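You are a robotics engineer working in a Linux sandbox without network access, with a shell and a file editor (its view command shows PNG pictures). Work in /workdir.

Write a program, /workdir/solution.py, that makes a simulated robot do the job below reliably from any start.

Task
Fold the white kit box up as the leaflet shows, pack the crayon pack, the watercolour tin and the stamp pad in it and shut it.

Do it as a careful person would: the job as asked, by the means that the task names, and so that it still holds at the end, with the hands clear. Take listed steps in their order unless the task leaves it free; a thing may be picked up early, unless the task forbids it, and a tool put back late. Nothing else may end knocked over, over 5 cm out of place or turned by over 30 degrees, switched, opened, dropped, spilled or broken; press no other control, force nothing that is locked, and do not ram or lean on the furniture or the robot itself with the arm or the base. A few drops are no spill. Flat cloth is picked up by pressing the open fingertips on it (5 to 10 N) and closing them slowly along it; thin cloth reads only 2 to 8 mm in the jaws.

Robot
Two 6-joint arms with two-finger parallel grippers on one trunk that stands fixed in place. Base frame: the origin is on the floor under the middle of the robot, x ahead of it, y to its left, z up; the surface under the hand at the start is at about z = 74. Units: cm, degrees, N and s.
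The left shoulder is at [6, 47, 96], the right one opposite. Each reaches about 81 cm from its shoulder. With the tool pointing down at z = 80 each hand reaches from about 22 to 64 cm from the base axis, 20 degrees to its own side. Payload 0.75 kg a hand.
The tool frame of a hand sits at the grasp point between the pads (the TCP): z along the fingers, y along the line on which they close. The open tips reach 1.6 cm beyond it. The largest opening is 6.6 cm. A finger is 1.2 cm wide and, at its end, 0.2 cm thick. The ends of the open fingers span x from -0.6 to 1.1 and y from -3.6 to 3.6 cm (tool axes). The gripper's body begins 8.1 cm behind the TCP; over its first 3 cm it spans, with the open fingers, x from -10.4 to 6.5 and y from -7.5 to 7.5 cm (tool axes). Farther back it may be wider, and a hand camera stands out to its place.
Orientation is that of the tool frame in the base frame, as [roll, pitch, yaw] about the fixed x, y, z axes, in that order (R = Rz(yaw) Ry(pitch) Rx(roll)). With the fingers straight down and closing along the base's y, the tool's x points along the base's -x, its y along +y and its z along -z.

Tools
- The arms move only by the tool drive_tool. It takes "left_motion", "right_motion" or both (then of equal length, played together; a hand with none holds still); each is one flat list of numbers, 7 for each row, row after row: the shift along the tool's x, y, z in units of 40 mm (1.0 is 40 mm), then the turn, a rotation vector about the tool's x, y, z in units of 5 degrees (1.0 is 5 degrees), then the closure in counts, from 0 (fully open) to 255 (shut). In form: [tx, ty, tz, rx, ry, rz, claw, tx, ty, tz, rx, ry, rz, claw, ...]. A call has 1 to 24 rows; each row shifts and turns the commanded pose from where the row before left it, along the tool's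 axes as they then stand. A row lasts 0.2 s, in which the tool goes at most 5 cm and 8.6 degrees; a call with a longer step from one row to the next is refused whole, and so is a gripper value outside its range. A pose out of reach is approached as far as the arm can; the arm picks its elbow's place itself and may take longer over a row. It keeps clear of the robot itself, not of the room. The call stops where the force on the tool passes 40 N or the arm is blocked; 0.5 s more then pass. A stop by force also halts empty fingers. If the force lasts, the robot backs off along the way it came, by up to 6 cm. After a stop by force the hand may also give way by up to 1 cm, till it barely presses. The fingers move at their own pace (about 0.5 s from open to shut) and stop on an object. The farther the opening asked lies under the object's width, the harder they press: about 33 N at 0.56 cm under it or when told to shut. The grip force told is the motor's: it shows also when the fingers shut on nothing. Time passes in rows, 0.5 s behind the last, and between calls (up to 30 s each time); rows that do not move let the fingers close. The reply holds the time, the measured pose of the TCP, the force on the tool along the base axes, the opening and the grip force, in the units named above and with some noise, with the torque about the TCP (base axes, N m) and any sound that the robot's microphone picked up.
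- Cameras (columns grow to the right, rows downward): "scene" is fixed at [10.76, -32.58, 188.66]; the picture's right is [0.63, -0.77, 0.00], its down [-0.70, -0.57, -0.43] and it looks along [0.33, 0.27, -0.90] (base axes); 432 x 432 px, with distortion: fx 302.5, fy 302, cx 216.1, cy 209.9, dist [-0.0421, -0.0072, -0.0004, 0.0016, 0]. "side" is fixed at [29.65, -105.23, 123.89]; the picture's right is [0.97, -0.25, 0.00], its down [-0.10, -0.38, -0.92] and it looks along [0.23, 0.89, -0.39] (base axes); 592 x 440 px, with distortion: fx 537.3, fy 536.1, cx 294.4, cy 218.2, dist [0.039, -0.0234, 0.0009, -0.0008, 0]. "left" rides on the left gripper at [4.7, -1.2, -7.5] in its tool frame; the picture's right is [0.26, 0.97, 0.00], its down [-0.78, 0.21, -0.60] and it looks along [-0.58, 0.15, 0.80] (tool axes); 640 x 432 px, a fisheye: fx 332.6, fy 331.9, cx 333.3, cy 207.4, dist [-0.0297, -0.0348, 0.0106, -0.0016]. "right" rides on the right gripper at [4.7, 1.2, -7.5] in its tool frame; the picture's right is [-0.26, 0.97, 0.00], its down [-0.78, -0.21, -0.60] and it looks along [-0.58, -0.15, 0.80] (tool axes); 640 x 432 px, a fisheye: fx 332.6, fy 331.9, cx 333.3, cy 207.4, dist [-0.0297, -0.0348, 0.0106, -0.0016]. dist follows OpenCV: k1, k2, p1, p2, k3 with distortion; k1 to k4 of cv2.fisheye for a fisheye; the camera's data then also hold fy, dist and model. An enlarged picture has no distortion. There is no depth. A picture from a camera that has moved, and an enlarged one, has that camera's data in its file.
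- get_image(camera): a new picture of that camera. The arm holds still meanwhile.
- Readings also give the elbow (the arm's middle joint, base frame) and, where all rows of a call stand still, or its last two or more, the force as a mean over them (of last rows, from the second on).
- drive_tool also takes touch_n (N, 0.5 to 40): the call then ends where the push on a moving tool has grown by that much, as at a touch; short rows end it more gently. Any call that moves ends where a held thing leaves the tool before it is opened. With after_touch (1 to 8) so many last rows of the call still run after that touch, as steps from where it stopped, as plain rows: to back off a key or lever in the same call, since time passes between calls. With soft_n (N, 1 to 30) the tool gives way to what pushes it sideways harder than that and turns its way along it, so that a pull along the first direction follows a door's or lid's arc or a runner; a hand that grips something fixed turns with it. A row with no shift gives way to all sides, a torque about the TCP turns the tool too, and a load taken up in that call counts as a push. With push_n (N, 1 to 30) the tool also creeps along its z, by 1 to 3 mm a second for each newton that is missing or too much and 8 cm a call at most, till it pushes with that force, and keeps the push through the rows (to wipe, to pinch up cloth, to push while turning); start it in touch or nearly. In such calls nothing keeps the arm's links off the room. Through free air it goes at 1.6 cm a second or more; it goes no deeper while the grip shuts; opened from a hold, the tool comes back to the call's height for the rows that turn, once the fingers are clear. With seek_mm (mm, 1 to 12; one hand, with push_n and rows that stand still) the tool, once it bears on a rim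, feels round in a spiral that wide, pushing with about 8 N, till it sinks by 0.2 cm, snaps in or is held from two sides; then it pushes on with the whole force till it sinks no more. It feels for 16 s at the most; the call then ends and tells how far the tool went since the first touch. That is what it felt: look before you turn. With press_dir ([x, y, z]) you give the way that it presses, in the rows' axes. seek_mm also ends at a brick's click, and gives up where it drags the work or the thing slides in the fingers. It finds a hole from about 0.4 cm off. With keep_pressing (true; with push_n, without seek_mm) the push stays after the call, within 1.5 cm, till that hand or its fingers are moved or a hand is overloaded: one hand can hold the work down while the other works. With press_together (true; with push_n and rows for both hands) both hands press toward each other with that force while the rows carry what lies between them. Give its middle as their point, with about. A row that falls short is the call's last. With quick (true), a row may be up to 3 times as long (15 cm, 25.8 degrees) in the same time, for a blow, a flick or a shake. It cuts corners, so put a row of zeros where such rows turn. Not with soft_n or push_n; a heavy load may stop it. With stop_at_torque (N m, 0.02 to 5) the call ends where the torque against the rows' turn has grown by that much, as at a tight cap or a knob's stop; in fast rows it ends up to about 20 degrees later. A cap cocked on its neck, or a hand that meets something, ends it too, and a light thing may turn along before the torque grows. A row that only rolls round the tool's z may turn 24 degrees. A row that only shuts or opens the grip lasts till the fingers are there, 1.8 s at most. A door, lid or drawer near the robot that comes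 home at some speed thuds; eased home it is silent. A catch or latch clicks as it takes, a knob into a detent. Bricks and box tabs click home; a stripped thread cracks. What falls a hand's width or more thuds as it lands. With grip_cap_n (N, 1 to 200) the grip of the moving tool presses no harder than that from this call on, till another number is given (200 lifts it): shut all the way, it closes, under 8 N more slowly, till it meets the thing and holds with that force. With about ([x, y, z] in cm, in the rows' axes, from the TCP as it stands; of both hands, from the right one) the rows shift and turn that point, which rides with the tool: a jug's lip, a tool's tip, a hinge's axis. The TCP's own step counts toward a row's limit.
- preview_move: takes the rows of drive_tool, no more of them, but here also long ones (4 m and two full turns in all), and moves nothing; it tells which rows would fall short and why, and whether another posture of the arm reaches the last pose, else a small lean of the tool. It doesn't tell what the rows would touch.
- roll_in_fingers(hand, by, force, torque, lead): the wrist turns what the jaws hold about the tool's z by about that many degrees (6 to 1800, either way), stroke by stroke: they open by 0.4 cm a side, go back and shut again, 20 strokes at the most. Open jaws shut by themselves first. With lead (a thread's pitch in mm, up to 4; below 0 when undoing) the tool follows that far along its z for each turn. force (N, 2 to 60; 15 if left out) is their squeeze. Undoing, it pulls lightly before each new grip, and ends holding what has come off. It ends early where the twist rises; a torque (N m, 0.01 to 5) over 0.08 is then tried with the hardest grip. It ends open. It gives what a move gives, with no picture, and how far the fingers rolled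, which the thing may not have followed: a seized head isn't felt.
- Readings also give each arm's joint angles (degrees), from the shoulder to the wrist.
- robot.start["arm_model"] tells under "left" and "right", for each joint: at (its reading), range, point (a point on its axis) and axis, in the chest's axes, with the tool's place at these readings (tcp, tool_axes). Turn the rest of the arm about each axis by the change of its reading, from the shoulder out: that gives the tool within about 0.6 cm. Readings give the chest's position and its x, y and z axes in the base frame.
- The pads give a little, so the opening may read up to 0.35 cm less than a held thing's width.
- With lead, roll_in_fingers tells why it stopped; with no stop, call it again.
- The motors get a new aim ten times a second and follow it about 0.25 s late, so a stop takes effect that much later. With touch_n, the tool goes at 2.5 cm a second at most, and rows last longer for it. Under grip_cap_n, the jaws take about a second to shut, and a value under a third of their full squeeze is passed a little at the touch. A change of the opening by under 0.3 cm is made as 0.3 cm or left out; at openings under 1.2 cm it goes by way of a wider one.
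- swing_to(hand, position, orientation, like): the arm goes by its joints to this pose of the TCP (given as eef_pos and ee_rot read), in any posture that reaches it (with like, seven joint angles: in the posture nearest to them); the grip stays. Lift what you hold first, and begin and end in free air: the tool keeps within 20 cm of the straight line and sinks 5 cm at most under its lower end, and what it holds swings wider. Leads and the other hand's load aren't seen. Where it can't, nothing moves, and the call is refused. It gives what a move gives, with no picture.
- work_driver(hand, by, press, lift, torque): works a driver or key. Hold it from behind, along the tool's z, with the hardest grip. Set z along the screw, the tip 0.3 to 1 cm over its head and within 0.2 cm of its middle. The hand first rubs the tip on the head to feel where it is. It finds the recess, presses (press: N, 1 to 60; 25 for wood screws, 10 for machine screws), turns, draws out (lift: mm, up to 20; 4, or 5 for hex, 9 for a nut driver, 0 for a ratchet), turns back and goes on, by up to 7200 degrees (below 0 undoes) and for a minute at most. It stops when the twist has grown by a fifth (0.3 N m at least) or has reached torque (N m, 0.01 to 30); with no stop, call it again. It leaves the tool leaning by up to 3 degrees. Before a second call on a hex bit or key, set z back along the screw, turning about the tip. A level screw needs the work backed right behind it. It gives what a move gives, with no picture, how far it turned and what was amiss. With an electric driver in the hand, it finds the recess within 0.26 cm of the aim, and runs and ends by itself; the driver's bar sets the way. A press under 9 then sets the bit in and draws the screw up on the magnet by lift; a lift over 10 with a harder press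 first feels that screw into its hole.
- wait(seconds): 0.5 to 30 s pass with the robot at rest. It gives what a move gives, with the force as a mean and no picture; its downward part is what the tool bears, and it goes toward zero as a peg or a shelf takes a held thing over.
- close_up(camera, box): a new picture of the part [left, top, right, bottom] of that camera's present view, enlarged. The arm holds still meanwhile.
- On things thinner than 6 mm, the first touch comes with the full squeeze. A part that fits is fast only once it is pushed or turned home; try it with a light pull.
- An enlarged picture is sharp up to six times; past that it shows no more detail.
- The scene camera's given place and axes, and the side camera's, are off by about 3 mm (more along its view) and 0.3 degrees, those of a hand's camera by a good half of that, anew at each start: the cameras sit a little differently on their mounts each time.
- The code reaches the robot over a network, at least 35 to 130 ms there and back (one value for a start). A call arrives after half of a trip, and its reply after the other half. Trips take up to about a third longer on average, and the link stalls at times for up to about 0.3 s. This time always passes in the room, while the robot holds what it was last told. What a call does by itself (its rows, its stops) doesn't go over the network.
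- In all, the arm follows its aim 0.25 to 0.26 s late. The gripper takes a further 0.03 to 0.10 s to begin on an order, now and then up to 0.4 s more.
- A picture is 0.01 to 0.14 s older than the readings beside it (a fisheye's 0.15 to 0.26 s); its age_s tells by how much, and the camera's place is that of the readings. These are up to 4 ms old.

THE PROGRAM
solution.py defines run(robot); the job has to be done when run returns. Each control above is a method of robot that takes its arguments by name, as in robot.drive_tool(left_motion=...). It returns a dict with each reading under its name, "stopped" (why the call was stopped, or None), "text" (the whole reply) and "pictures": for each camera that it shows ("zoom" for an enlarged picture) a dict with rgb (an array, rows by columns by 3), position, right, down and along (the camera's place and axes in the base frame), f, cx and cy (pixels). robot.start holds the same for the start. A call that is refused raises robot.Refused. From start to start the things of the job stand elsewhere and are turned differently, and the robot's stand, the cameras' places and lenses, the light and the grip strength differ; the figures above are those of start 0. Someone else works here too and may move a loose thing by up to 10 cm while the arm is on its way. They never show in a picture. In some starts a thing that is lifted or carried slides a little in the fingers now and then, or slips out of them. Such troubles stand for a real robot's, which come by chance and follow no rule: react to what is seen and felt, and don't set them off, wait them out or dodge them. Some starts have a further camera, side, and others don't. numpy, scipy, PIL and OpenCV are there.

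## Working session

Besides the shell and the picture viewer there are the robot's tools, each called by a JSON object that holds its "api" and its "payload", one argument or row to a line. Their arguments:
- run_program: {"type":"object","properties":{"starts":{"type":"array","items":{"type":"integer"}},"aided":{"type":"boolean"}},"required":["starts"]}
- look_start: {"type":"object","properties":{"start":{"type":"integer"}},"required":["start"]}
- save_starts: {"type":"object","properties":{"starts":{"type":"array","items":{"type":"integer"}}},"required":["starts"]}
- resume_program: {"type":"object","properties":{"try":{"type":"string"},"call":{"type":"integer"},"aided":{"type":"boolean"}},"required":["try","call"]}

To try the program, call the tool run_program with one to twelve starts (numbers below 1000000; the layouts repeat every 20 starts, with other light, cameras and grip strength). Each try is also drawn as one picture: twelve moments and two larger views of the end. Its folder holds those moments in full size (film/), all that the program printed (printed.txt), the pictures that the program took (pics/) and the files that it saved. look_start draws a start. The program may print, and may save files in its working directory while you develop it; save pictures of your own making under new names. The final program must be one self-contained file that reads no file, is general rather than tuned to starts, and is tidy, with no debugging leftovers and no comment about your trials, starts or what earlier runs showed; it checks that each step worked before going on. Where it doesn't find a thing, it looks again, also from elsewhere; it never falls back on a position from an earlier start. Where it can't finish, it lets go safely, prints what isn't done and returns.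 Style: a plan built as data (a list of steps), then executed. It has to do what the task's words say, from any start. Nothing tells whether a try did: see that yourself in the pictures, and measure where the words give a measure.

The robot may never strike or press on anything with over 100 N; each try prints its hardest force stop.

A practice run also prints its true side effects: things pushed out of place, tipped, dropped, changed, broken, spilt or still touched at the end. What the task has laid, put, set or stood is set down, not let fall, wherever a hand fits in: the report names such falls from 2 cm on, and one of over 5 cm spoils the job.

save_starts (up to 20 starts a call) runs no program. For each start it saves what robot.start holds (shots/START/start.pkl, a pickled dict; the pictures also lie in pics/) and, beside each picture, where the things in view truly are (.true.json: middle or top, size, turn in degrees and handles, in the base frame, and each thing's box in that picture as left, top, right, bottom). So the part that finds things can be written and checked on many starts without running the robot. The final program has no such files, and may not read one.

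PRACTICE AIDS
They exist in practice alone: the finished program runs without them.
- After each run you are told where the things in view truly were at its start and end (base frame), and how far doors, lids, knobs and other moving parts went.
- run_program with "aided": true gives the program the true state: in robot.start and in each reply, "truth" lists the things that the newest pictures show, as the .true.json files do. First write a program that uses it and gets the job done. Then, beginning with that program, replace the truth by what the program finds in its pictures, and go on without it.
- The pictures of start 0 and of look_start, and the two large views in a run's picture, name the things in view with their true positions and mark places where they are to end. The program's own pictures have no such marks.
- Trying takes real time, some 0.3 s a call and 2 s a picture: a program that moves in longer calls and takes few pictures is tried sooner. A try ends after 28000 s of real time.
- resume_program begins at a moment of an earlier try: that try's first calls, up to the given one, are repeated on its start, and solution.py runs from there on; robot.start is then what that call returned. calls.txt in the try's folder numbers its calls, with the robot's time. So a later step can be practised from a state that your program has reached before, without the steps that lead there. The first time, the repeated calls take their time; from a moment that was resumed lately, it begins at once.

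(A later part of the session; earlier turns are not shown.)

```bash
cd /workdir; sed -n 1,420p src/e_steps.py
```

```text
# ---------------------------------------------------------------- handling the box

# A pinch on a panel: where the fingertips lie on it and which way the tool points along it, both
# in the flat blank's axes, and whether the tool's y is the panel's inward (1) or outward normal.
# A panel that lies too low for the hand is met at a slant: its `lead` is what the jaws fold it by.
Grip = namedtuple("Grip", "hand panel spot heading face lead", defaults=[0])
UNDERSIDE = np.array([0.85, 0.0, 1.6])


def pinch(box, grip, opening=0.0):
    axes = box.frame(grip.panel)[0]
    return tool_at(box.point(grip.panel, *grip.spot),
                   tool_axes(axes @ rot(Z, grip.heading)[:, 0], axes[:, 2] * grip.face), opening)


def ear_grip(hand, ear, heading, face):
    return Grip(hand, ear, (12.3 * side_of(ear), 11.6) if "front" in ear else (12.7 * side_of(ear), -12.3), heading, face)


def held(box, grips):
    return box.folded({grip.panel: box.angles[grip.panel] + grip.lead for grip in grips})


def way_in(box, grip, opening=4.0, depth=6.0):
    """The pose before a pinch, and the pose in which the open jaws straddle the panel."""
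    pose = tool_at(pinch(box, grip).tip, pinch(held(box, [grip]), grip).R, opening)
    lowest = pose.tip[2] - abs(pose.R[2, 1]) * (opening / 2 + 0.2) - abs(pose.R[2, 0]) * 0.5
    pose = pose.shifted(Z * max(0.0, TABLE + 0.7 - lowest))
    return [pose.shifted(-depth * pinch(box, grip).R[:, 2]), pose]


def grip_ease(grip, box, states):
    return way_ease(grip.hand, way_in(box, grip) + [pinch(state, grip) for state in states], [box, box, *states])


def distance_to(box, place):
    """How far the box's corners are from where they would be at a place."""
    return np.hypot(*(box.middle[:2] - place[:2])) + abs(wrap(box.heading - place[2])) / 4


class Job:
    """The arms, the eyes and the latest state of the box, with the moves that all steps share."""

    def __init__(self, robot):
        self.arms = Arms(robot)
        self.eyes = Eyes(self.arms)
        self.box = None
        self.lying = {}
        self.grips = {}

    def see(self, expected=None, hands=()):
        self.box = self.eyes.find_box(expected or self.box, hands)
        return self.box

    def find(self, goods, hands=()):
        self.lying[goods] = self.eyes.find_goods(goods, hands)
        return self.lying[goods]

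    def easiest(self, hand, ways, yielding=False):
        """Of ways that are functions of the box, the first that is comfortable, else the least tight."""
        boxes = () if yielding else itertools.repeat(self.box)
        way = max(ways, key=lambda way: way_ease(hand, way(self.box), boxes))
        if best_posture(hand, way(self.box))[0] < -0.3:
            raise Setback(f"the box is out of the {hand} hand's reach")
        return way

    def approach(self, ways):
        """Bring hands to the starts of their ways, which are functions of the box, and look there."""
        for _ in range(3):
            before = {hand: way(self.box) for hand, way in ways.items()}
            for hand, way in before.items():
                self.arms.travel(hand, way[0], self.box, best_posture(hand, way)[1])
            self.see(hands=list(ways))
            starts = {hand: way(self.box)[0] for hand, way in ways.items()}
            if all(np.linalg.norm(starts[hand].p - before[hand][0].p) < 2.5 for hand in ways):
                return self.arms.move({hand: [start] for hand, start in starts.items()})
        raise Setback("the box keeps moving")

    def take(self, grips, states=lambda box: [], opening=4.5, depth=6.0):
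        """Pinch panels, in postures that suit the states through which they are to be carried."""
        def way(grip):
            return lambda box: way_in(box, grip, opening, depth) + [pinch(state, grip) for state in states(held(box, grips))]

        self.approach({grip.hand: way(grip) for grip in grips})
        self.arms.settle({grip.hand: way_in(self.box, grip, opening)[1] for grip in grips})
        self.box = held(self.box, grips)
        self.arms.move({grip.hand: [pinch(self.box, grip, opening / 2 if grip.lead else 0.0)] for grip in grips})
        self.arms.jaws([grip.hand for grip in grips], 0.0)
        self.check_hold(grips)
        return self.see()

    def check_hold(self, grips):
        for grip in grips:
            self.grips[grip.hand] = grip
        for grip in grips:
            if not 0.08 < self.arms.width(grip.hand) < 1.0:
                del self.grips[grip.hand]
                raise Setback(f"the {grip.hand} hand does not hold the {grip.panel}")

    def carry(self, grips, states, pace=2.5):
        """Lead the pinched panels through states of the box."""
        ways = {}
        for grip in grips:
            tool, axes = self.arms.reached(grip.hand), self.box.frame(grip.panel)[0]
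            spot = self.box.local(tool.p, grip.panel)
            ways[grip.hand] = [Pose(state.point(grip.panel, *spot), state.frame(grip.panel)[0] @ axes.T @ tool.R, 0.0)
                               for state in states]
        try:
            self.arms.move(ways, pace)
        finally:
            tool = self.arms.reached(grips[0].hand)
            self.box = states[np.argmin([np.linalg.norm(pose.p - tool.p) + angle_between(pose.R, tool.R) / 10
                                         for pose in ways[grips[0].hand]])]
        self.box = states[-1]
        self.check_hold(grips)

    def release(self, hands, opening=3.2, depth=6.0):
        self.grips = {hand: grip for hand, grip in self.grips.items() if hand not in hands}
        self.arms.jaws(hands, opening)
        self.arms.move({hand: [self.arms.pose(hand).backed(depth)] for hand in hands})

    def hold_down(self, hand, spot, axes, force):
        """Keep a spot of the blank on the table with the shut fingertips; `axes` turn with the box."""
        def finger(box):
            return tool_at(box.placed(*box.place)(*spot), rot(Z, box.heading) @ axes)

        self.approach({hand: lambda box: [finger(box).shifted(Z * 8), finger(box)]})
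        self.arms.press({hand: finger(self.box)}, force)

    def park(self, hands=HANDS):
        for hand in hands:
            self.arms.park(hand, self.box)


# ---------------------------------------------------------------- the steps

def drag(job, place):
    """Slide the flat blank under two fingertips, stroke by stroke; the right one goes on pressing."""
    arms, goal = job.arms, job.box.placed(*place)
    spots = {LEFT: [(2, 14), (2, 10), (-3, 10)], RIGHT: [(0, -28), (-4, -26), (-4, -21)]}
    forces, contacts = {LEFT: 15, RIGHT: 7}, {}

    def finger(box, spot, axes):
        return tool_at(box(*spot, CARD), axes)

    def land(hand):
        options = [(spot, aim(40 * MIRROR[hand], dip)) for spot in spots[hand] for dip in (78, 68, 58)]
        states = [job.box, *job.box.until(goal, 2)]
        contacts[hand] = max(options, key=lambda option: min(1.0, way_ease(hand, [finger(box, *option) for box in states])))
        job.approach({hand: lambda box: [finger(box, *contacts[hand]).shifted(Z * up) for up in (7, 0)]})
        arms.press({hand: finger(job.box, *contacts[hand])}, forces[hand])

    for hand in HANDS:
        land(hand)
    for _ in range(14):
        touched = {hand: job.box.local(arms.reached(hand).tip) for hand in HANDS}
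        shifts = {hand: (goal(*spot) - job.box(*spot)) * [1, 1, 0] for hand, spot in touched.items()}
        longest = max(np.linalg.norm(shift) for shift in shifts.values())
        if longest < 0.5:
            return arms.lift([LEFT], 7)
        slipped = [hand for hand in HANDS if np.linalg.norm(touched[hand][:2] - contacts[hand][0]) > 4]
        if slipped:
            arms.lift(slipped[:1], 5)
            land(slipped[0])
            continue
        share = min(1.0, 7 / longest)
        arms.move({hand: [arms.pose(hand).shifted(shift * share)] for hand, shift in shifts.items()}, pace=1.2)
        job.see(job.box.toward(goal, share))
    raise Setback("the blank does not follow the fingers")


def make_handle(job, overhang_at, bend_at):
    """Pinch the inner wall where it overhangs the table, and crease it so that it stands up."""
    arms, handle = job.arms, Grip(LEFT, "inner", (-7.7, 15.8), -90, -1)
    drag(job, overhang_at)
    box = job.see()
    axes, lower_tip = aim(-100, 55, -120), TIP + Y * OPEN / 2
    outside = tool_at(box(-7.2, 19.1, -CARD / 2) + Y * 1.5, axes, OPEN, lower_tip)
    arms.travel(LEFT, outside.shifted([1, 1, 6]), box)
    arms.settle({LEFT: outside.shifted(Z * 1.5)})
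    arms.go(LEFT, *(outside.shifted(by) for by in ([0, 0, -1.5], [0, -3, -1.5], [0, -4.2, 1])), pace=0.7)
    start = arms.pose(LEFT).p + axes @ lower_tip
    arms.go(LEFT, *(tool_at(start + Z * 4 * f ** 0.7 - box.direction(0, f), rot(box.direction(1, 0), -20 * f) @ axes,
                            OPEN * (1 - f), TIP + Y * OPEN * (1 - f) / 2) for f in np.linspace(0, 1, 7)[1:]))
    arms.jaws([LEFT], 0.0)
    job.check_hold([handle])
    arms.lift([RIGHT], 7)
    job.park([RIGHT])
    box = job.see(box.turned(box.direction(1, 0), 6, box(0, -13)).folded(front=7, top=10, inner=11))
    flat = FLAT.placed(*bend_at, 0.3)
    job.carry([handle], box.until(flat.folded(top=10, inner=60), 2) + [flat.folded(top=14, inner=98)], pace=2.0)
    arms.wait(3)
    job.carry([handle], [FLAT.placed(*bend_at).folded(top=5, inner=60)], pace=2.0)
    job.release([LEFT])


def tilted(box, side, degrees, pivot=14.0):
    """The box with one side raised, turned about a line on its other side."""
    return box.turned(box.direction(0, 1), -side * degrees, box(-pivot * side, 0))


def raise_side(job, wall, heading, tilt, tilt_at, fold_at, leave_at):
    """The left hand tilts the blank by its handle; the right hand takes a side wall and overbends it."""
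    side = side_of(wall)
    handle, grip = Grip(LEFT, "inner", (6 * side, 16.0), -90, -1), Grip(RIGHT, wall, (11 * side, -1), heading, -1)

    def raising(box):
        return [tilted(box.toward(box.placed(*tilt_at), f), side, tilt * f) for f in (0.25, 0.5, 0.75, 1)]

    def lowering(box):
        start, end = box.placed(*tilt_at), box.placed(*fold_at, 0.3)
        return [tilted(start.toward(end, f), side, tilt * (1 - f), 11.4 + 2 * side).folded({wall: 90 * f ** 0.8})
                for f in np.linspace(0, 1, 9)[1:]]

    if job.box.angles[wall] > 45:
        box = job.take([grip], lambda box: box.until(box.placed(*fold_at).folded({wall: 136}), 6))
        job.carry([grip], box.until(box.placed(*fold_at, 0.3).folded({wall: 90}), 4))
    else:
        job.carry([handle], raising(job.take([handle], raising, opening=3.2)))
        job.see()
        job.take([grip], lowering, opening=OPEN, depth=6.5)
        job.release([LEFT])
        job.park([LEFT])
        job.carry([grip], lowering(job.see()))
    box = job.see()
    upright = box.placed(*fold_at, 0.3).folded({wall: 90})
    over = upright.folded({wall: 136})
    job.carry([grip], box.until(over, 4))
    job.arms.wait(4)
    job.carry([grip], over.until(upright, 3) + upright.until(box.placed(*leave_at, 0.1).folded({wall: 84}), 2))
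    job.release([RIGHT])
    job.park([RIGHT])


def fold_ears(job, grips, fold_at, leave_at):
    """Overbend two ears that lie crosswise, one in each hand."""
    def bent(box, place, share):
        return box.placed(*place).folded({grip.panel: share * (124 if "front" in grip.panel else 156) for grip in grips})

    def folding(box):
        return box.until(bent(box, fold_at, 1.0), 12)

    box = job.take(grips, folding, opening=5.0)
    job.carry(grips, folding(box))
    job.arms.wait(3)
    eased = bent(box, fold_at, 0.59)
    job.carry(grips, job.box.until(eased, 6) + eased.until(bent(box, leave_at, 0.59), 6))
    job.release(HANDS, 2.7)
    job.park()


def tipped(box, degrees):
    """The tray turned up about the back crease, while the back wall and the lid stay flat."""
    inner = min(box.angles["inner"], 97 - box.angles["top"] - degrees)
    return box.folded(back=degrees, lid=0, inner=inner).turned(box.direction(1, 0), degrees, box(0, -8.15))


def sliding(box, place):
    return box.until(box.placed(*place, 0.2), 3) + [box.placed(*place)]


def handles(box):
    """The pinches by which the box can be moved as it now stands."""
    if box.angles["inner"] > 35 and box.angles["front"] < 20:
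        yield from (Grip(LEFT, "inner", (u, 16.1), skew - 90, -1) for u in (0, -5, 5) for skew in (0, 22, -22))
    for wall, skew, hand, face in itertools.product(("near", "far"), (0, 25, -25), HANDS, (1, -1)):
        if box.angles[wall] > 60:
            yield Grip(hand, wall, (12.6 * side_of(wall), 0), 90 + 90 * side_of(wall) + skew, face)


def bring(job, place, tolerance):
    """Slide the box to a place, in as many goes as the arms' reach makes necessary."""
    for _ in range(5):
        box = job.box
        if distance_to(box, place) < tolerance:
            return
        for share in (1.0, 0.6, 0.35):
            stop = box.toward(box.placed(*place), share).place
            ease, grip = max(((min(1.0, grip_ease(grip, box, sliding(box, stop))), grip) for grip in handles(box)),
                             key=lambda option: option[0])
            if ease > 0.5:
                break
        job.park([other_hand(grip.hand)])
        job.carry([grip], sliding(job.take([grip], lambda box: sliding(box, stop), opening=3.2), stop))
        job.release([grip.hand])
        job.park([grip.hand])
        job.see()
    raise Setback("the box cannot be brought to its place")


def crease_back(job, tip_at, leave_at):
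    """Tip the tray while the back wall is held down, so that the lid comes to stand off the table."""
    handle = Grip(LEFT, "inner", (-5, 16.2), -68, -1)

    def tipping(box):
        return [tipped(box, degrees) for degrees in np.linspace(0, 84, 9)[1:]]

    box = job.take([handle], lambda box: sliding(box, tip_at) + tipping(box.placed(*tip_at)), opening=3.2)
    job.carry([handle], sliding(box, tip_at))
    job.hold_down(RIGHT, (0, -13, CARD), aim(60, 55), 10)
    box = job.see()
    box = box.placed(*box.place)
    job.carry([handle], tipping(box))
    job.arms.wait(3)
    job.see()
    job.carry([handle], tipping(box)[-2:3:-1])
    job.arms.lift([RIGHT], 8)
    job.park([RIGHT])
    job.carry([handle], tipping(box)[3::-1] + sliding(box.folded(back=13, inner=72), leave_at))
    job.release([LEFT])


def raise_front(job, fold_at):
    """Crease the front wall by the handle, while the right hand holds the base down."""
    handle = Grip(LEFT, "inner", (4, 16.1), -90, -1)

    def raising(box):
        half, up = box.folded(front=45, inner=48), box.folded(front=88, inner=14)
        return box.until(half, 4) + half.until(up, 4)

    box = job.take([handle], lambda box: sliding(box, fold_at) + raising(box.placed(*fold_at)), opening=3.2)
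    job.carry([handle], sliding(box, fold_at))
    job.hold_down(RIGHT, (0, -1, CARD), aim(60, 66, 180), 16)
    job.carry([handle], raising(job.see()), pace=2.0)
    job.arms.wait(2)
    job.carry([handle], job.box.until(job.box.folded(front=30, inner=78), 4), pace=2.0)
    job.arms.wait(2)
    job.carry([handle], [job.box.folded(front=46, inner=46)], pace=2.0)
    job.release([LEFT], depth=5.0)


def roll_over(job):
    """Roll the inner wall over the front ears and squeeze it home until its tabs click."""
    arms = job.arms

    def pusher(box, front, top, inner):
        spot = box.folded(front=front, top=top, inner=inner).point("inner", 5.5, 17.3, -CARD / 2)
        return tool_at(spot, aim(box.heading - 97, 29), 0.0, UNDERSIDE)

    def rolling(box):
        now = pusher(box, *(box.angles[name] for name in ("front", "top", "inner")))
        return [now.shifted(box.direction(0, 2)), now, *(pusher(box, *angles) for angles in (
            (62, 4, 54), (76, 6, 66), (84, 7, 77), (86, 8, 88)))]

    def straddle(box, opening, v, z):
        axes = rot(box.direction(0, 1), -7) @ tool_axes(-Z, box.direction(0, -1))
        return tool_at(box(-5.2, v + opening / 2, z), axes, opening)

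    job.approach({LEFT: rolling})
    for pose in rolling(job.box)[2:]:
        arms.go(LEFT, pose, pace=1.0)
        job.see()
    for _ in range(2):
        arms.bear({LEFT: 12})
        arms.wait(3)
        job.see()
    arms.lift([RIGHT], 7)
    box = job.see()
    arms.travel(RIGHT, straddle(box, 6, 4.2, 9), box)
    box = job.see(hands=[RIGHT])
    arms.settle({RIGHT: straddle(box, 6, 4.2, 6.4)})
    for stage in ((5.5, 4.6, 4.4), (5.0, 5.0, 3.4), (4.2, 5.6, 2.7), (2.6, 6.6, 2.1)):
        arms.go(RIGHT, straddle(box, *stage), pace=0.6)
        arms.bear({LEFT: 14})
        arms.wait(1)
        job.see()
    clicks = arms.clicks
    for force in (18, 22, 25, 25, 28, 28, 28, 28):
        arms.jaws([RIGHT], 0.0)
        arms.bear({LEFT: force})
        arms.wait(1)
        job.see()
        if arms.clicks >= clicks + 2:
            break
        arms.jaws([RIGHT], 1.4)
        arms.wait(3)
        job.see()
    arms.bear({LEFT: 6})
    arms.jaws([RIGHT], 3.5)
    arms.lift([RIGHT], 8)
    arms.lift([LEFT], 6)
    job.box = job.box.folded(front=90, top=81, inner=98, near=89, far=89)
    job.park()


def raise_lid(job, hold_at, leave_at):
    """Swing the lid up by its flap while the back wall is held; it sinks back to where its edges can be taken."""
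    grip = Grip(RIGHT, "flap", (-2, -31.2), 85, 1, 35)

    def swinging(box):
        return [box.placed(*box.place).folded(back=1, lid=lid, flap=max(5, 40 - lid)) for lid in range(15, 86, 14)]

    box = job.take([grip], lambda box: sliding(box, hold_at) + swinging(box.placed(*hold_at)), depth=5.0)
    job.carry([grip], sliding(box, hold_at))
    job.hold_down(LEFT, (0, -11, CARD), aim(-90, 47), 14)
    job.carry([grip], swinging(job.see()))
    job.arms.wait(3)
    box = job.see()
    job.carry([grip], box.until(box.folded(lid=32), 4))
    job.arms.lift([LEFT], 9)
    job.park([LEFT])
    job.carry([grip], sliding(job.see().folded(back=10, lid=30, flap=15), leave_at))
    job.release([RIGHT], 2.5, 5.0)


def bending(box, panel, over, fold_at, leave_at):
    """States in which an edge of the lid is overbent against the table, and those that lead on from there."""
    flat = box.placed(*fold_at).folded({panel: 70}, back=2, lid=1)
    bent, eased = flat.folded({panel: over}), flat.folded({panel: 0.6 * over})
    return (box.until(flat, 5) + flat.until(bent, 4),
            bent.until(eased, 4) + eased.until(eased.placed(*leave_at).folded(back=10, lid=20), 5))


def fold_lid_edge(job, grip, **fold):
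    box = job.take([grip], lambda box: sum(bending(box, grip.panel, **fold), []), depth=5.0)
    over, back = bending(box, grip.panel, **fold)
    job.carry([grip], over)
    job.arms.wait(3)
```

```bash
cd /workdir; sed -n 420,600p src/e_steps.py; cat src/f_plan.py
```

```text
    job.arms.wait(3)
    job.see()
    job.carry([grip], back, pace=2.0)
    job.release([RIGHT], 2.5, 5.0)


def flatten_wings(job):
    """Press both wings down flat on the lid, so that they come to stand square."""
    arms = job.arms
    job.hold_down(LEFT, (0, -11.3, CARD), aim(-90, 55), 12)
    for wing in (wing for wing in WINGS if job.box.angles[wing] < 88):
        def strokes(turn, dip, roll, side=side_of(wing)):
            return lambda box: [tool_at(box.placed(*box.place)(u * side, -22, z), aim(box.heading + 90 + turn * side, dip, roll)) for u, z in (
                (13, 10), (12.6, 6.3), (9.0, 6.0), (7.9, 4.0), (7.4, 2.7), (6.7, 1.9), (6.0, 0.9))]

        stroke = job.easiest(RIGHT, itertools.starmap(strokes, itertools.product((25, 10, -5), (58, 70), (0, 180))))
        job.approach({RIGHT: stroke})
        way = stroke(job.box)
        arms.go(RIGHT, *way[1:], pace=1.0)
        arms.bear({RIGHT: 5})
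        arms.wait(5)
        arms.lift([RIGHT], 0.8)
        arms.go(RIGHT, *way[-2:0:-1], pace=0.4)
        arms.go(RIGHT, way[0])
        job.see(job.box.folded({wing: 100}, back=3, lid=7))
    arms.lift([LEFT], 8)
    job.park()


def square_ears(job):
    """Overbend the back ears once more: one that stands out blocks the back wall."""
    job.hold_down(LEFT, (0, 7.6, 5.9), aim(-90, 45), 16)
    for ear in ("near back ear", "far back ear"):
        if job.box.angles[ear] < 87:
            def bending(box, ear=ear):
                return box.until(box.folded({ear: 158}), 6)

            grip = max((ear_grip(RIGHT, ear, 90 + side_of(ear) * (90 - skew), face)
                        for skew in (0, 12, 24, -12) for face in (1, -1)),
                       key=lambda grip: min(1.0, grip_ease(grip, job.box, bending(job.box))))
            job.carry([grip], bending(job.take([grip], bending, opening=3.5, depth=5.0)))
            job.arms.wait(3)
            job.carry([grip], job.box.until(job.box.folded({ear: 92}), 5))
            job.release([RIGHT], 2.5, 5.0)
    job.arms.lift([LEFT], 8)
    job.park()


def pack(job, goods, spot):
    """Take one of the goods across its width and set it down on a spot of the tray."""
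    arms, width = job.arms, goods.size[1]

    def taking(lying, dip):
        pose = tool_at(lying.middle - Z * (goods.size[2] / 2 - 0.45), aim(lying.heading, dip), OPEN)
        return [pose.shifted(Z * 8), pose]

    def placing(box, dip):
        pose = tool_at(box(*spot) + Z * 0.45, aim(box.heading - 90, dip))
        return [pose.shifted(Z * (8.5 - spot[2])), pose]

    def check_hold():
        if abs(arms.width(LEFT) - width) > 0.8:
            raise Setback(f"the hand does not hold the {goods.name}")

    lying = job.find(goods)
    dip = max((74, 66, 82, 58), key=lambda dip: way_ease(LEFT, taking(lying, dip) + placing(job.box, dip), zones=[STAND]))
    arms.travel(LEFT, taking(lying, dip)[0], job.box)
    above, around = taking(job.find(goods, [LEFT]), dip)
    arms.settle({LEFT: around.shifted(Z * 2.5)})
    arms.go(LEFT, arms.pose(LEFT).shifted(Z * -2.5), pace=1.0)
    arms.jaws([LEFT], 0.0, grip_cap_n=11)
    check_hold()
    arms.go(LEFT, above.opened(0.0), placing(job.box, dip)[0])
    check_hold()
    above, down = placing(job.see(hands=[LEFT]), dip)
    arms.settle({LEFT: above})
    arms.go(LEFT, down.shifted(Z * 1.5), pace=1.5)
    arms.settle({LEFT: down})
    arms.jaws([LEFT], width + 0.7, grip_cap_n=200)
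    arms.lift([LEFT], 9)
    job.find(goods, [LEFT])


def fork(box, upper, lower, roll):
    """The pose with a fingertip at each of two points of the box's middle plane, and the hand above their line."""
    pointing = np.cross(box.direction(1, 0), upper - lower)
    return tool_at((upper + lower) / 2, tool_axes(-np.sign(pointing[2]) * pointing, (upper - lower) * roll),
                   np.linalg.norm(upper - lower))


def raise_back(job):
    """Push the lid and the back wall up from beneath; they sink back to where the open jaws can span them."""
    def pushes(roll):
        def way(box):
            spots = [(box(0, -34, 4.5), 33), (box(0, -25.5, 3.0), 33)]
            spots += [(box.folded(back=back, lid=lid).point("lid", 0, -13.47 - out, -0.3), dip)
                      for back, lid, out, dip in ((20, 24, 9.8, 5), (50, 28, 9.9, 8), (78, 33, 10.1, 22),
                                                  (91, 36, 10.2, 32), (91, 50, 10.4, 38))]
            return [tool_at(spot, aim(box.heading + 90, dip, roll)) for spot, dip in spots]
        return way

    push = job.easiest(RIGHT, [pushes(90), pushes(-90)], yielding=True)
    job.approach({RIGHT: push})
    way = push(job.box)
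    job.arms.go(RIGHT, *way[1:], pace=1.2)
    job.arms.wait(3)
    job.arms.go(RIGHT, *way[-2:1:-1], way[2].backed(4), pace=1.5)
    job.see(job.box.folded(back=39, lid=22))


def shut_lid(job):
    """The right jaws span back wall and lid and tilt them up; the left jaws span lid and flap and tuck it in."""
    arms = job.arms

    def pushes(roll):
        def way(box):
            return [fork(box, box(0, v, z) + box.direction(*rot(X, -dip)[:, 2]) * OPEN, box(0, v, z), roll)
                    for v, z, dip in ((-24, 3.6, 24), (-12, 3.5, 23), (-8.5, 3.9, 24), (-8.5, 3.9, 42))]
        return way

    def tucks(roll):
        def way(box):
            def top(lid):
                return box.folded(lid=lid + 90 - box.angles["back"]).point("lid", 0, -27.4, -CARD / 2)

            def side(lid, flap):
                return box.folded(lid=lid + 90 - box.angles["back"], flap=flap).point("flap", 0, -31.2, -CARD / 2)

            now = box.angles["back"] + box.angles["lid"] - 90
            first = fork(box, top(now), side(now, 100), roll)
            return [first.backed(4).shifted(Z * 0.8), first.backed(2).shifted(Z * 0.5), first,
                    *(fork(box, top(lid), side(lid, flap), roll) for lid, flap in ((68, 104), (74, 104), (79, 99))),
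                    *(fork(box, top(lid), box(0, v, z), roll) for lid, v, z in ((80, 9.0, 6.0), (85, 9.1, 4.3), (91, 8.4, 2.8)))]
        return way

    roll = max((1, -1), key=lambda roll: way_ease(LEFT, tucks(roll)(job.box.folded(back=90, lid=55))))
    holder = fork(FLAT, Z + Y * -1, 0 * Z, roll).R
    job.hold_down(LEFT, (0, 7.7, 5.9), holder, 14)
    if job.box.angles["back"] < 30:
        raise_back(job)
    push = job.easiest(RIGHT, [pushes(1), pushes(-1)], yielding=True)
    job.approach({RIGHT: push})
    arms.go(RIGHT, *push(job.box)[1:], pace=1.2)
    box = job.see(job.box.folded(back=90, lid=55))
    arms.lift([LEFT], 1.0)
    arms.go(LEFT, arms.pose(LEFT).shifted(box.direction(0, 5)), tucks(roll)(box)[0])
    way = tucks(roll)(job.see(hands=[LEFT]))
    arms.settle({LEFT: way[1]})
    for pose in way[2:]:
        arms.go(LEFT, pose, pace=0.7)
        job.see()
    arms.go(RIGHT, arms.pose(RIGHT).shifted(job.box.direction(0, 0.5)))
    job.see()
    arms.bear({LEFT: 8})
    arms.wait(2)
    job.see()
    arms.go(RIGHT, arms.pose(RIGHT).backed(6))
    job.see()
    arms.bear({LEFT: 0})
    arms.go(LEFT, arms.pose(LEFT).backed(6))
    job.see()
    arms.wait(10)
    job.park()


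# ---------------------------------------------------------------- the plan

# A step begins with the box at its place (x, y, heading) and is over when `done` holds.
Step = namedtuple("Step", "name place action settings done")
TRIES = 3
PACKING_PLACE = (39.5, 1, -8)


def at_least(**limits):
    return lambda job: all(job.box.angles[name.replace("_", " ")] >= limit for name, limit in limits.items())


def packed(goods):
    return lambda job: goods in job.lying and (np.abs(job.box.local(job.lying[goods].middle)) < [5.5, 2.5, 3.6]).all()


PLAN = [
    Step("crease the inner wall as a handle", None, make_handle,
         dict(overhang_at=(36, -4, 25), bend_at=(39, -2, 10)), at_least(inner=35)),
    Step("raise the near side wall", (39, -2, 10), raise_side,
         dict(wall="near", heading=5, tilt=38, tilt_at=(41, -6, 10), fold_at=(39, -17, 0), leave_at=(40.5, -13, 10)),
         at_least(near=70)),
    Step("raise the far side wall", (40.5, -13, 10), raise_side,
         dict(wall="far", heading=163, tilt=68, tilt_at=(40.5, -13, 10), fold_at=(34.5, -20, 30), leave_at=(36, -4, 20)),
         at_least(far=70)),
    Step("fold in the first two ears", (36, -4, 20), fold_ears,
         dict(grips=[ear_grip(LEFT, "far front ear", 190, -1), ear_grip(RIGHT, "near back ear", 0, 1)],
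              fold_at=(35, 1, 26), leave_at=(35.5, 1.5, -16)),
         at_least(far_front_ear=58, near_back_ear=72)),
    Step("fold in the other two ears", (35.5, 1.5, -16), fold_ears,
         dict(grips=[ear_grip(LEFT, "near front ear", 5, -1), ear_grip(RIGHT, "far back ear", 175, 1)],
              fold_at=(36.5, -7.4, -21), leave_at=(39, -5, -24)),
         at_least(near_front_ear=58, far_back_ear=72)),
    Step("crease the back wall", (39, -5, -24), crease_back,
         dict(tip_at=(40.5, -2, -35), leave_at=(37.5, -3, -24)), at_least(back=7)),
    Step("raise the front wall", (37.5, -3, -24), raise_front, dict(fold_at=(38, -2, 12)), at_least(front=25)),
    Step("roll the inner wall over", (38, -2, 12), roll_over, {}, at_least(front=85, top=70, inner=80)),
    Step("raise the lid", (38, -2, 12), raise_lid, dict(hold_at=(40, 1, 5), leave_at=(40, -2, 15)), at_least(lid=12)),
    Step("fold the near wing", (40, -2, 15), fold_lid_edge,
         dict(grip=Grip(RIGHT, "near wing", (-11.4, -24), 45, 1, 10), over=115, fold_at=(40, -2, 15), leave_at=(41, -1, 10)),
         at_least(near_wing=52)),
    Step("fold the flap", (41, -1, 10), fold_lid_edge,
         dict(grip=Grip(RIGHT, "flap", (-2, -31.2), 90, 1), over=115, fold_at=(42, 0, 0), leave_at=(43, 0, -25)),
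         at_least(flap=50)),
    Step("fold the far wing", (43, 0, -25), fold_lid_edge,
         dict(grip=Grip(RIGHT, "far wing", (11.4, -20.8), 140, -1, 10), over=112, fold_at=(43, 0, -25), leave_at=PACKING_PLACE),
         at_least(far_wing=52)),
    Step("flatten the wings", PACKING_PLACE, flatten_wings, {}, at_least(near_wing=86, far_wing=86)),
    Step("square the back ears", PACKING_PLACE, square_ears, {}, at_least(near_back_ear=85, far_back_ear=85)),
    Step("pack the watercolour tin", PACKING_PLACE, pack, dict(goods=TIN, spot=(3.45, 0, 0.14)), packed(TIN)),
    Step("pack the crayons", None, pack, dict(goods=CRAYONS, spot=(-3.45, 0, 0.14)), packed(CRAYONS)),
    Step("pack the stamp pad", None, pack, dict(goods=PAD, spot=(0, 0, 1.85)), packed(PAD)),
    Step("shut the lid", None, shut_lid, {}, at_least(back=83, lid=85, flap=78)),
]


def let_go(job):
    """Set the box down if it is held, open the jaws and draw the hands clear, as far as each can be done."""
    arms = job.arms

    def set_down():
        if job.grips:
            job.carry(list(job.grips.values()), job.box.until(job.box.placed(*job.box.place, 0.2), 4))

    def draw_back(hand):
        arms.arm[hand].force = np.zeros(3)
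        pose = arms.reached(hand)
        if pose.p[2] < TABLE + 20:
            opening = min(OPEN, pose.opening + 2.5) if hand in job.grips else pose.opening
            arms.go(hand, pose.opened(opening).shifted(Z * 0.3), grip_cap_n=200)
            arms.go(hand, arms.pose(hand).backed(6).shifted(Z * 2))

    for move, *hand in ((set_down,), (draw_back, RIGHT), (draw_back, LEFT), (job.park, [RIGHT]), (job.park, [LEFT])):
        try:
            move(*hand)
        except Setback as setback:
            print(f"letting go: {setback}")
    job.grips = {}
    job.box = job.box.placed(*job.box.place)


def carry_out(job, step):
    for attempt in range(TRIES):
        if step.done(job):
            return True
        try:
            if step.place:
                bring(job, step.place, 2.5 if attempt else 4.5)
            step.action(job, **step.settings)
        except Setback as setback:
            print(f"{step.name}: {setback}")
            let_go(job)
        job.see()
    return step.done(job)


def start(job):
    for hand in HANDS:
        job.arms.swing(hand, best_posture(hand, [PARKED[hand]])[1])
    job.see()


def run(robot):
    job = Job(robot)
    start(job)
    for number, step in enumerate(PLAN):
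        if not carry_out(job, step):
            print("Not done:", "; ".join(rest.name for rest in PLAN[number:]))
            return
    print("The box is folded, packed and shut.")
```

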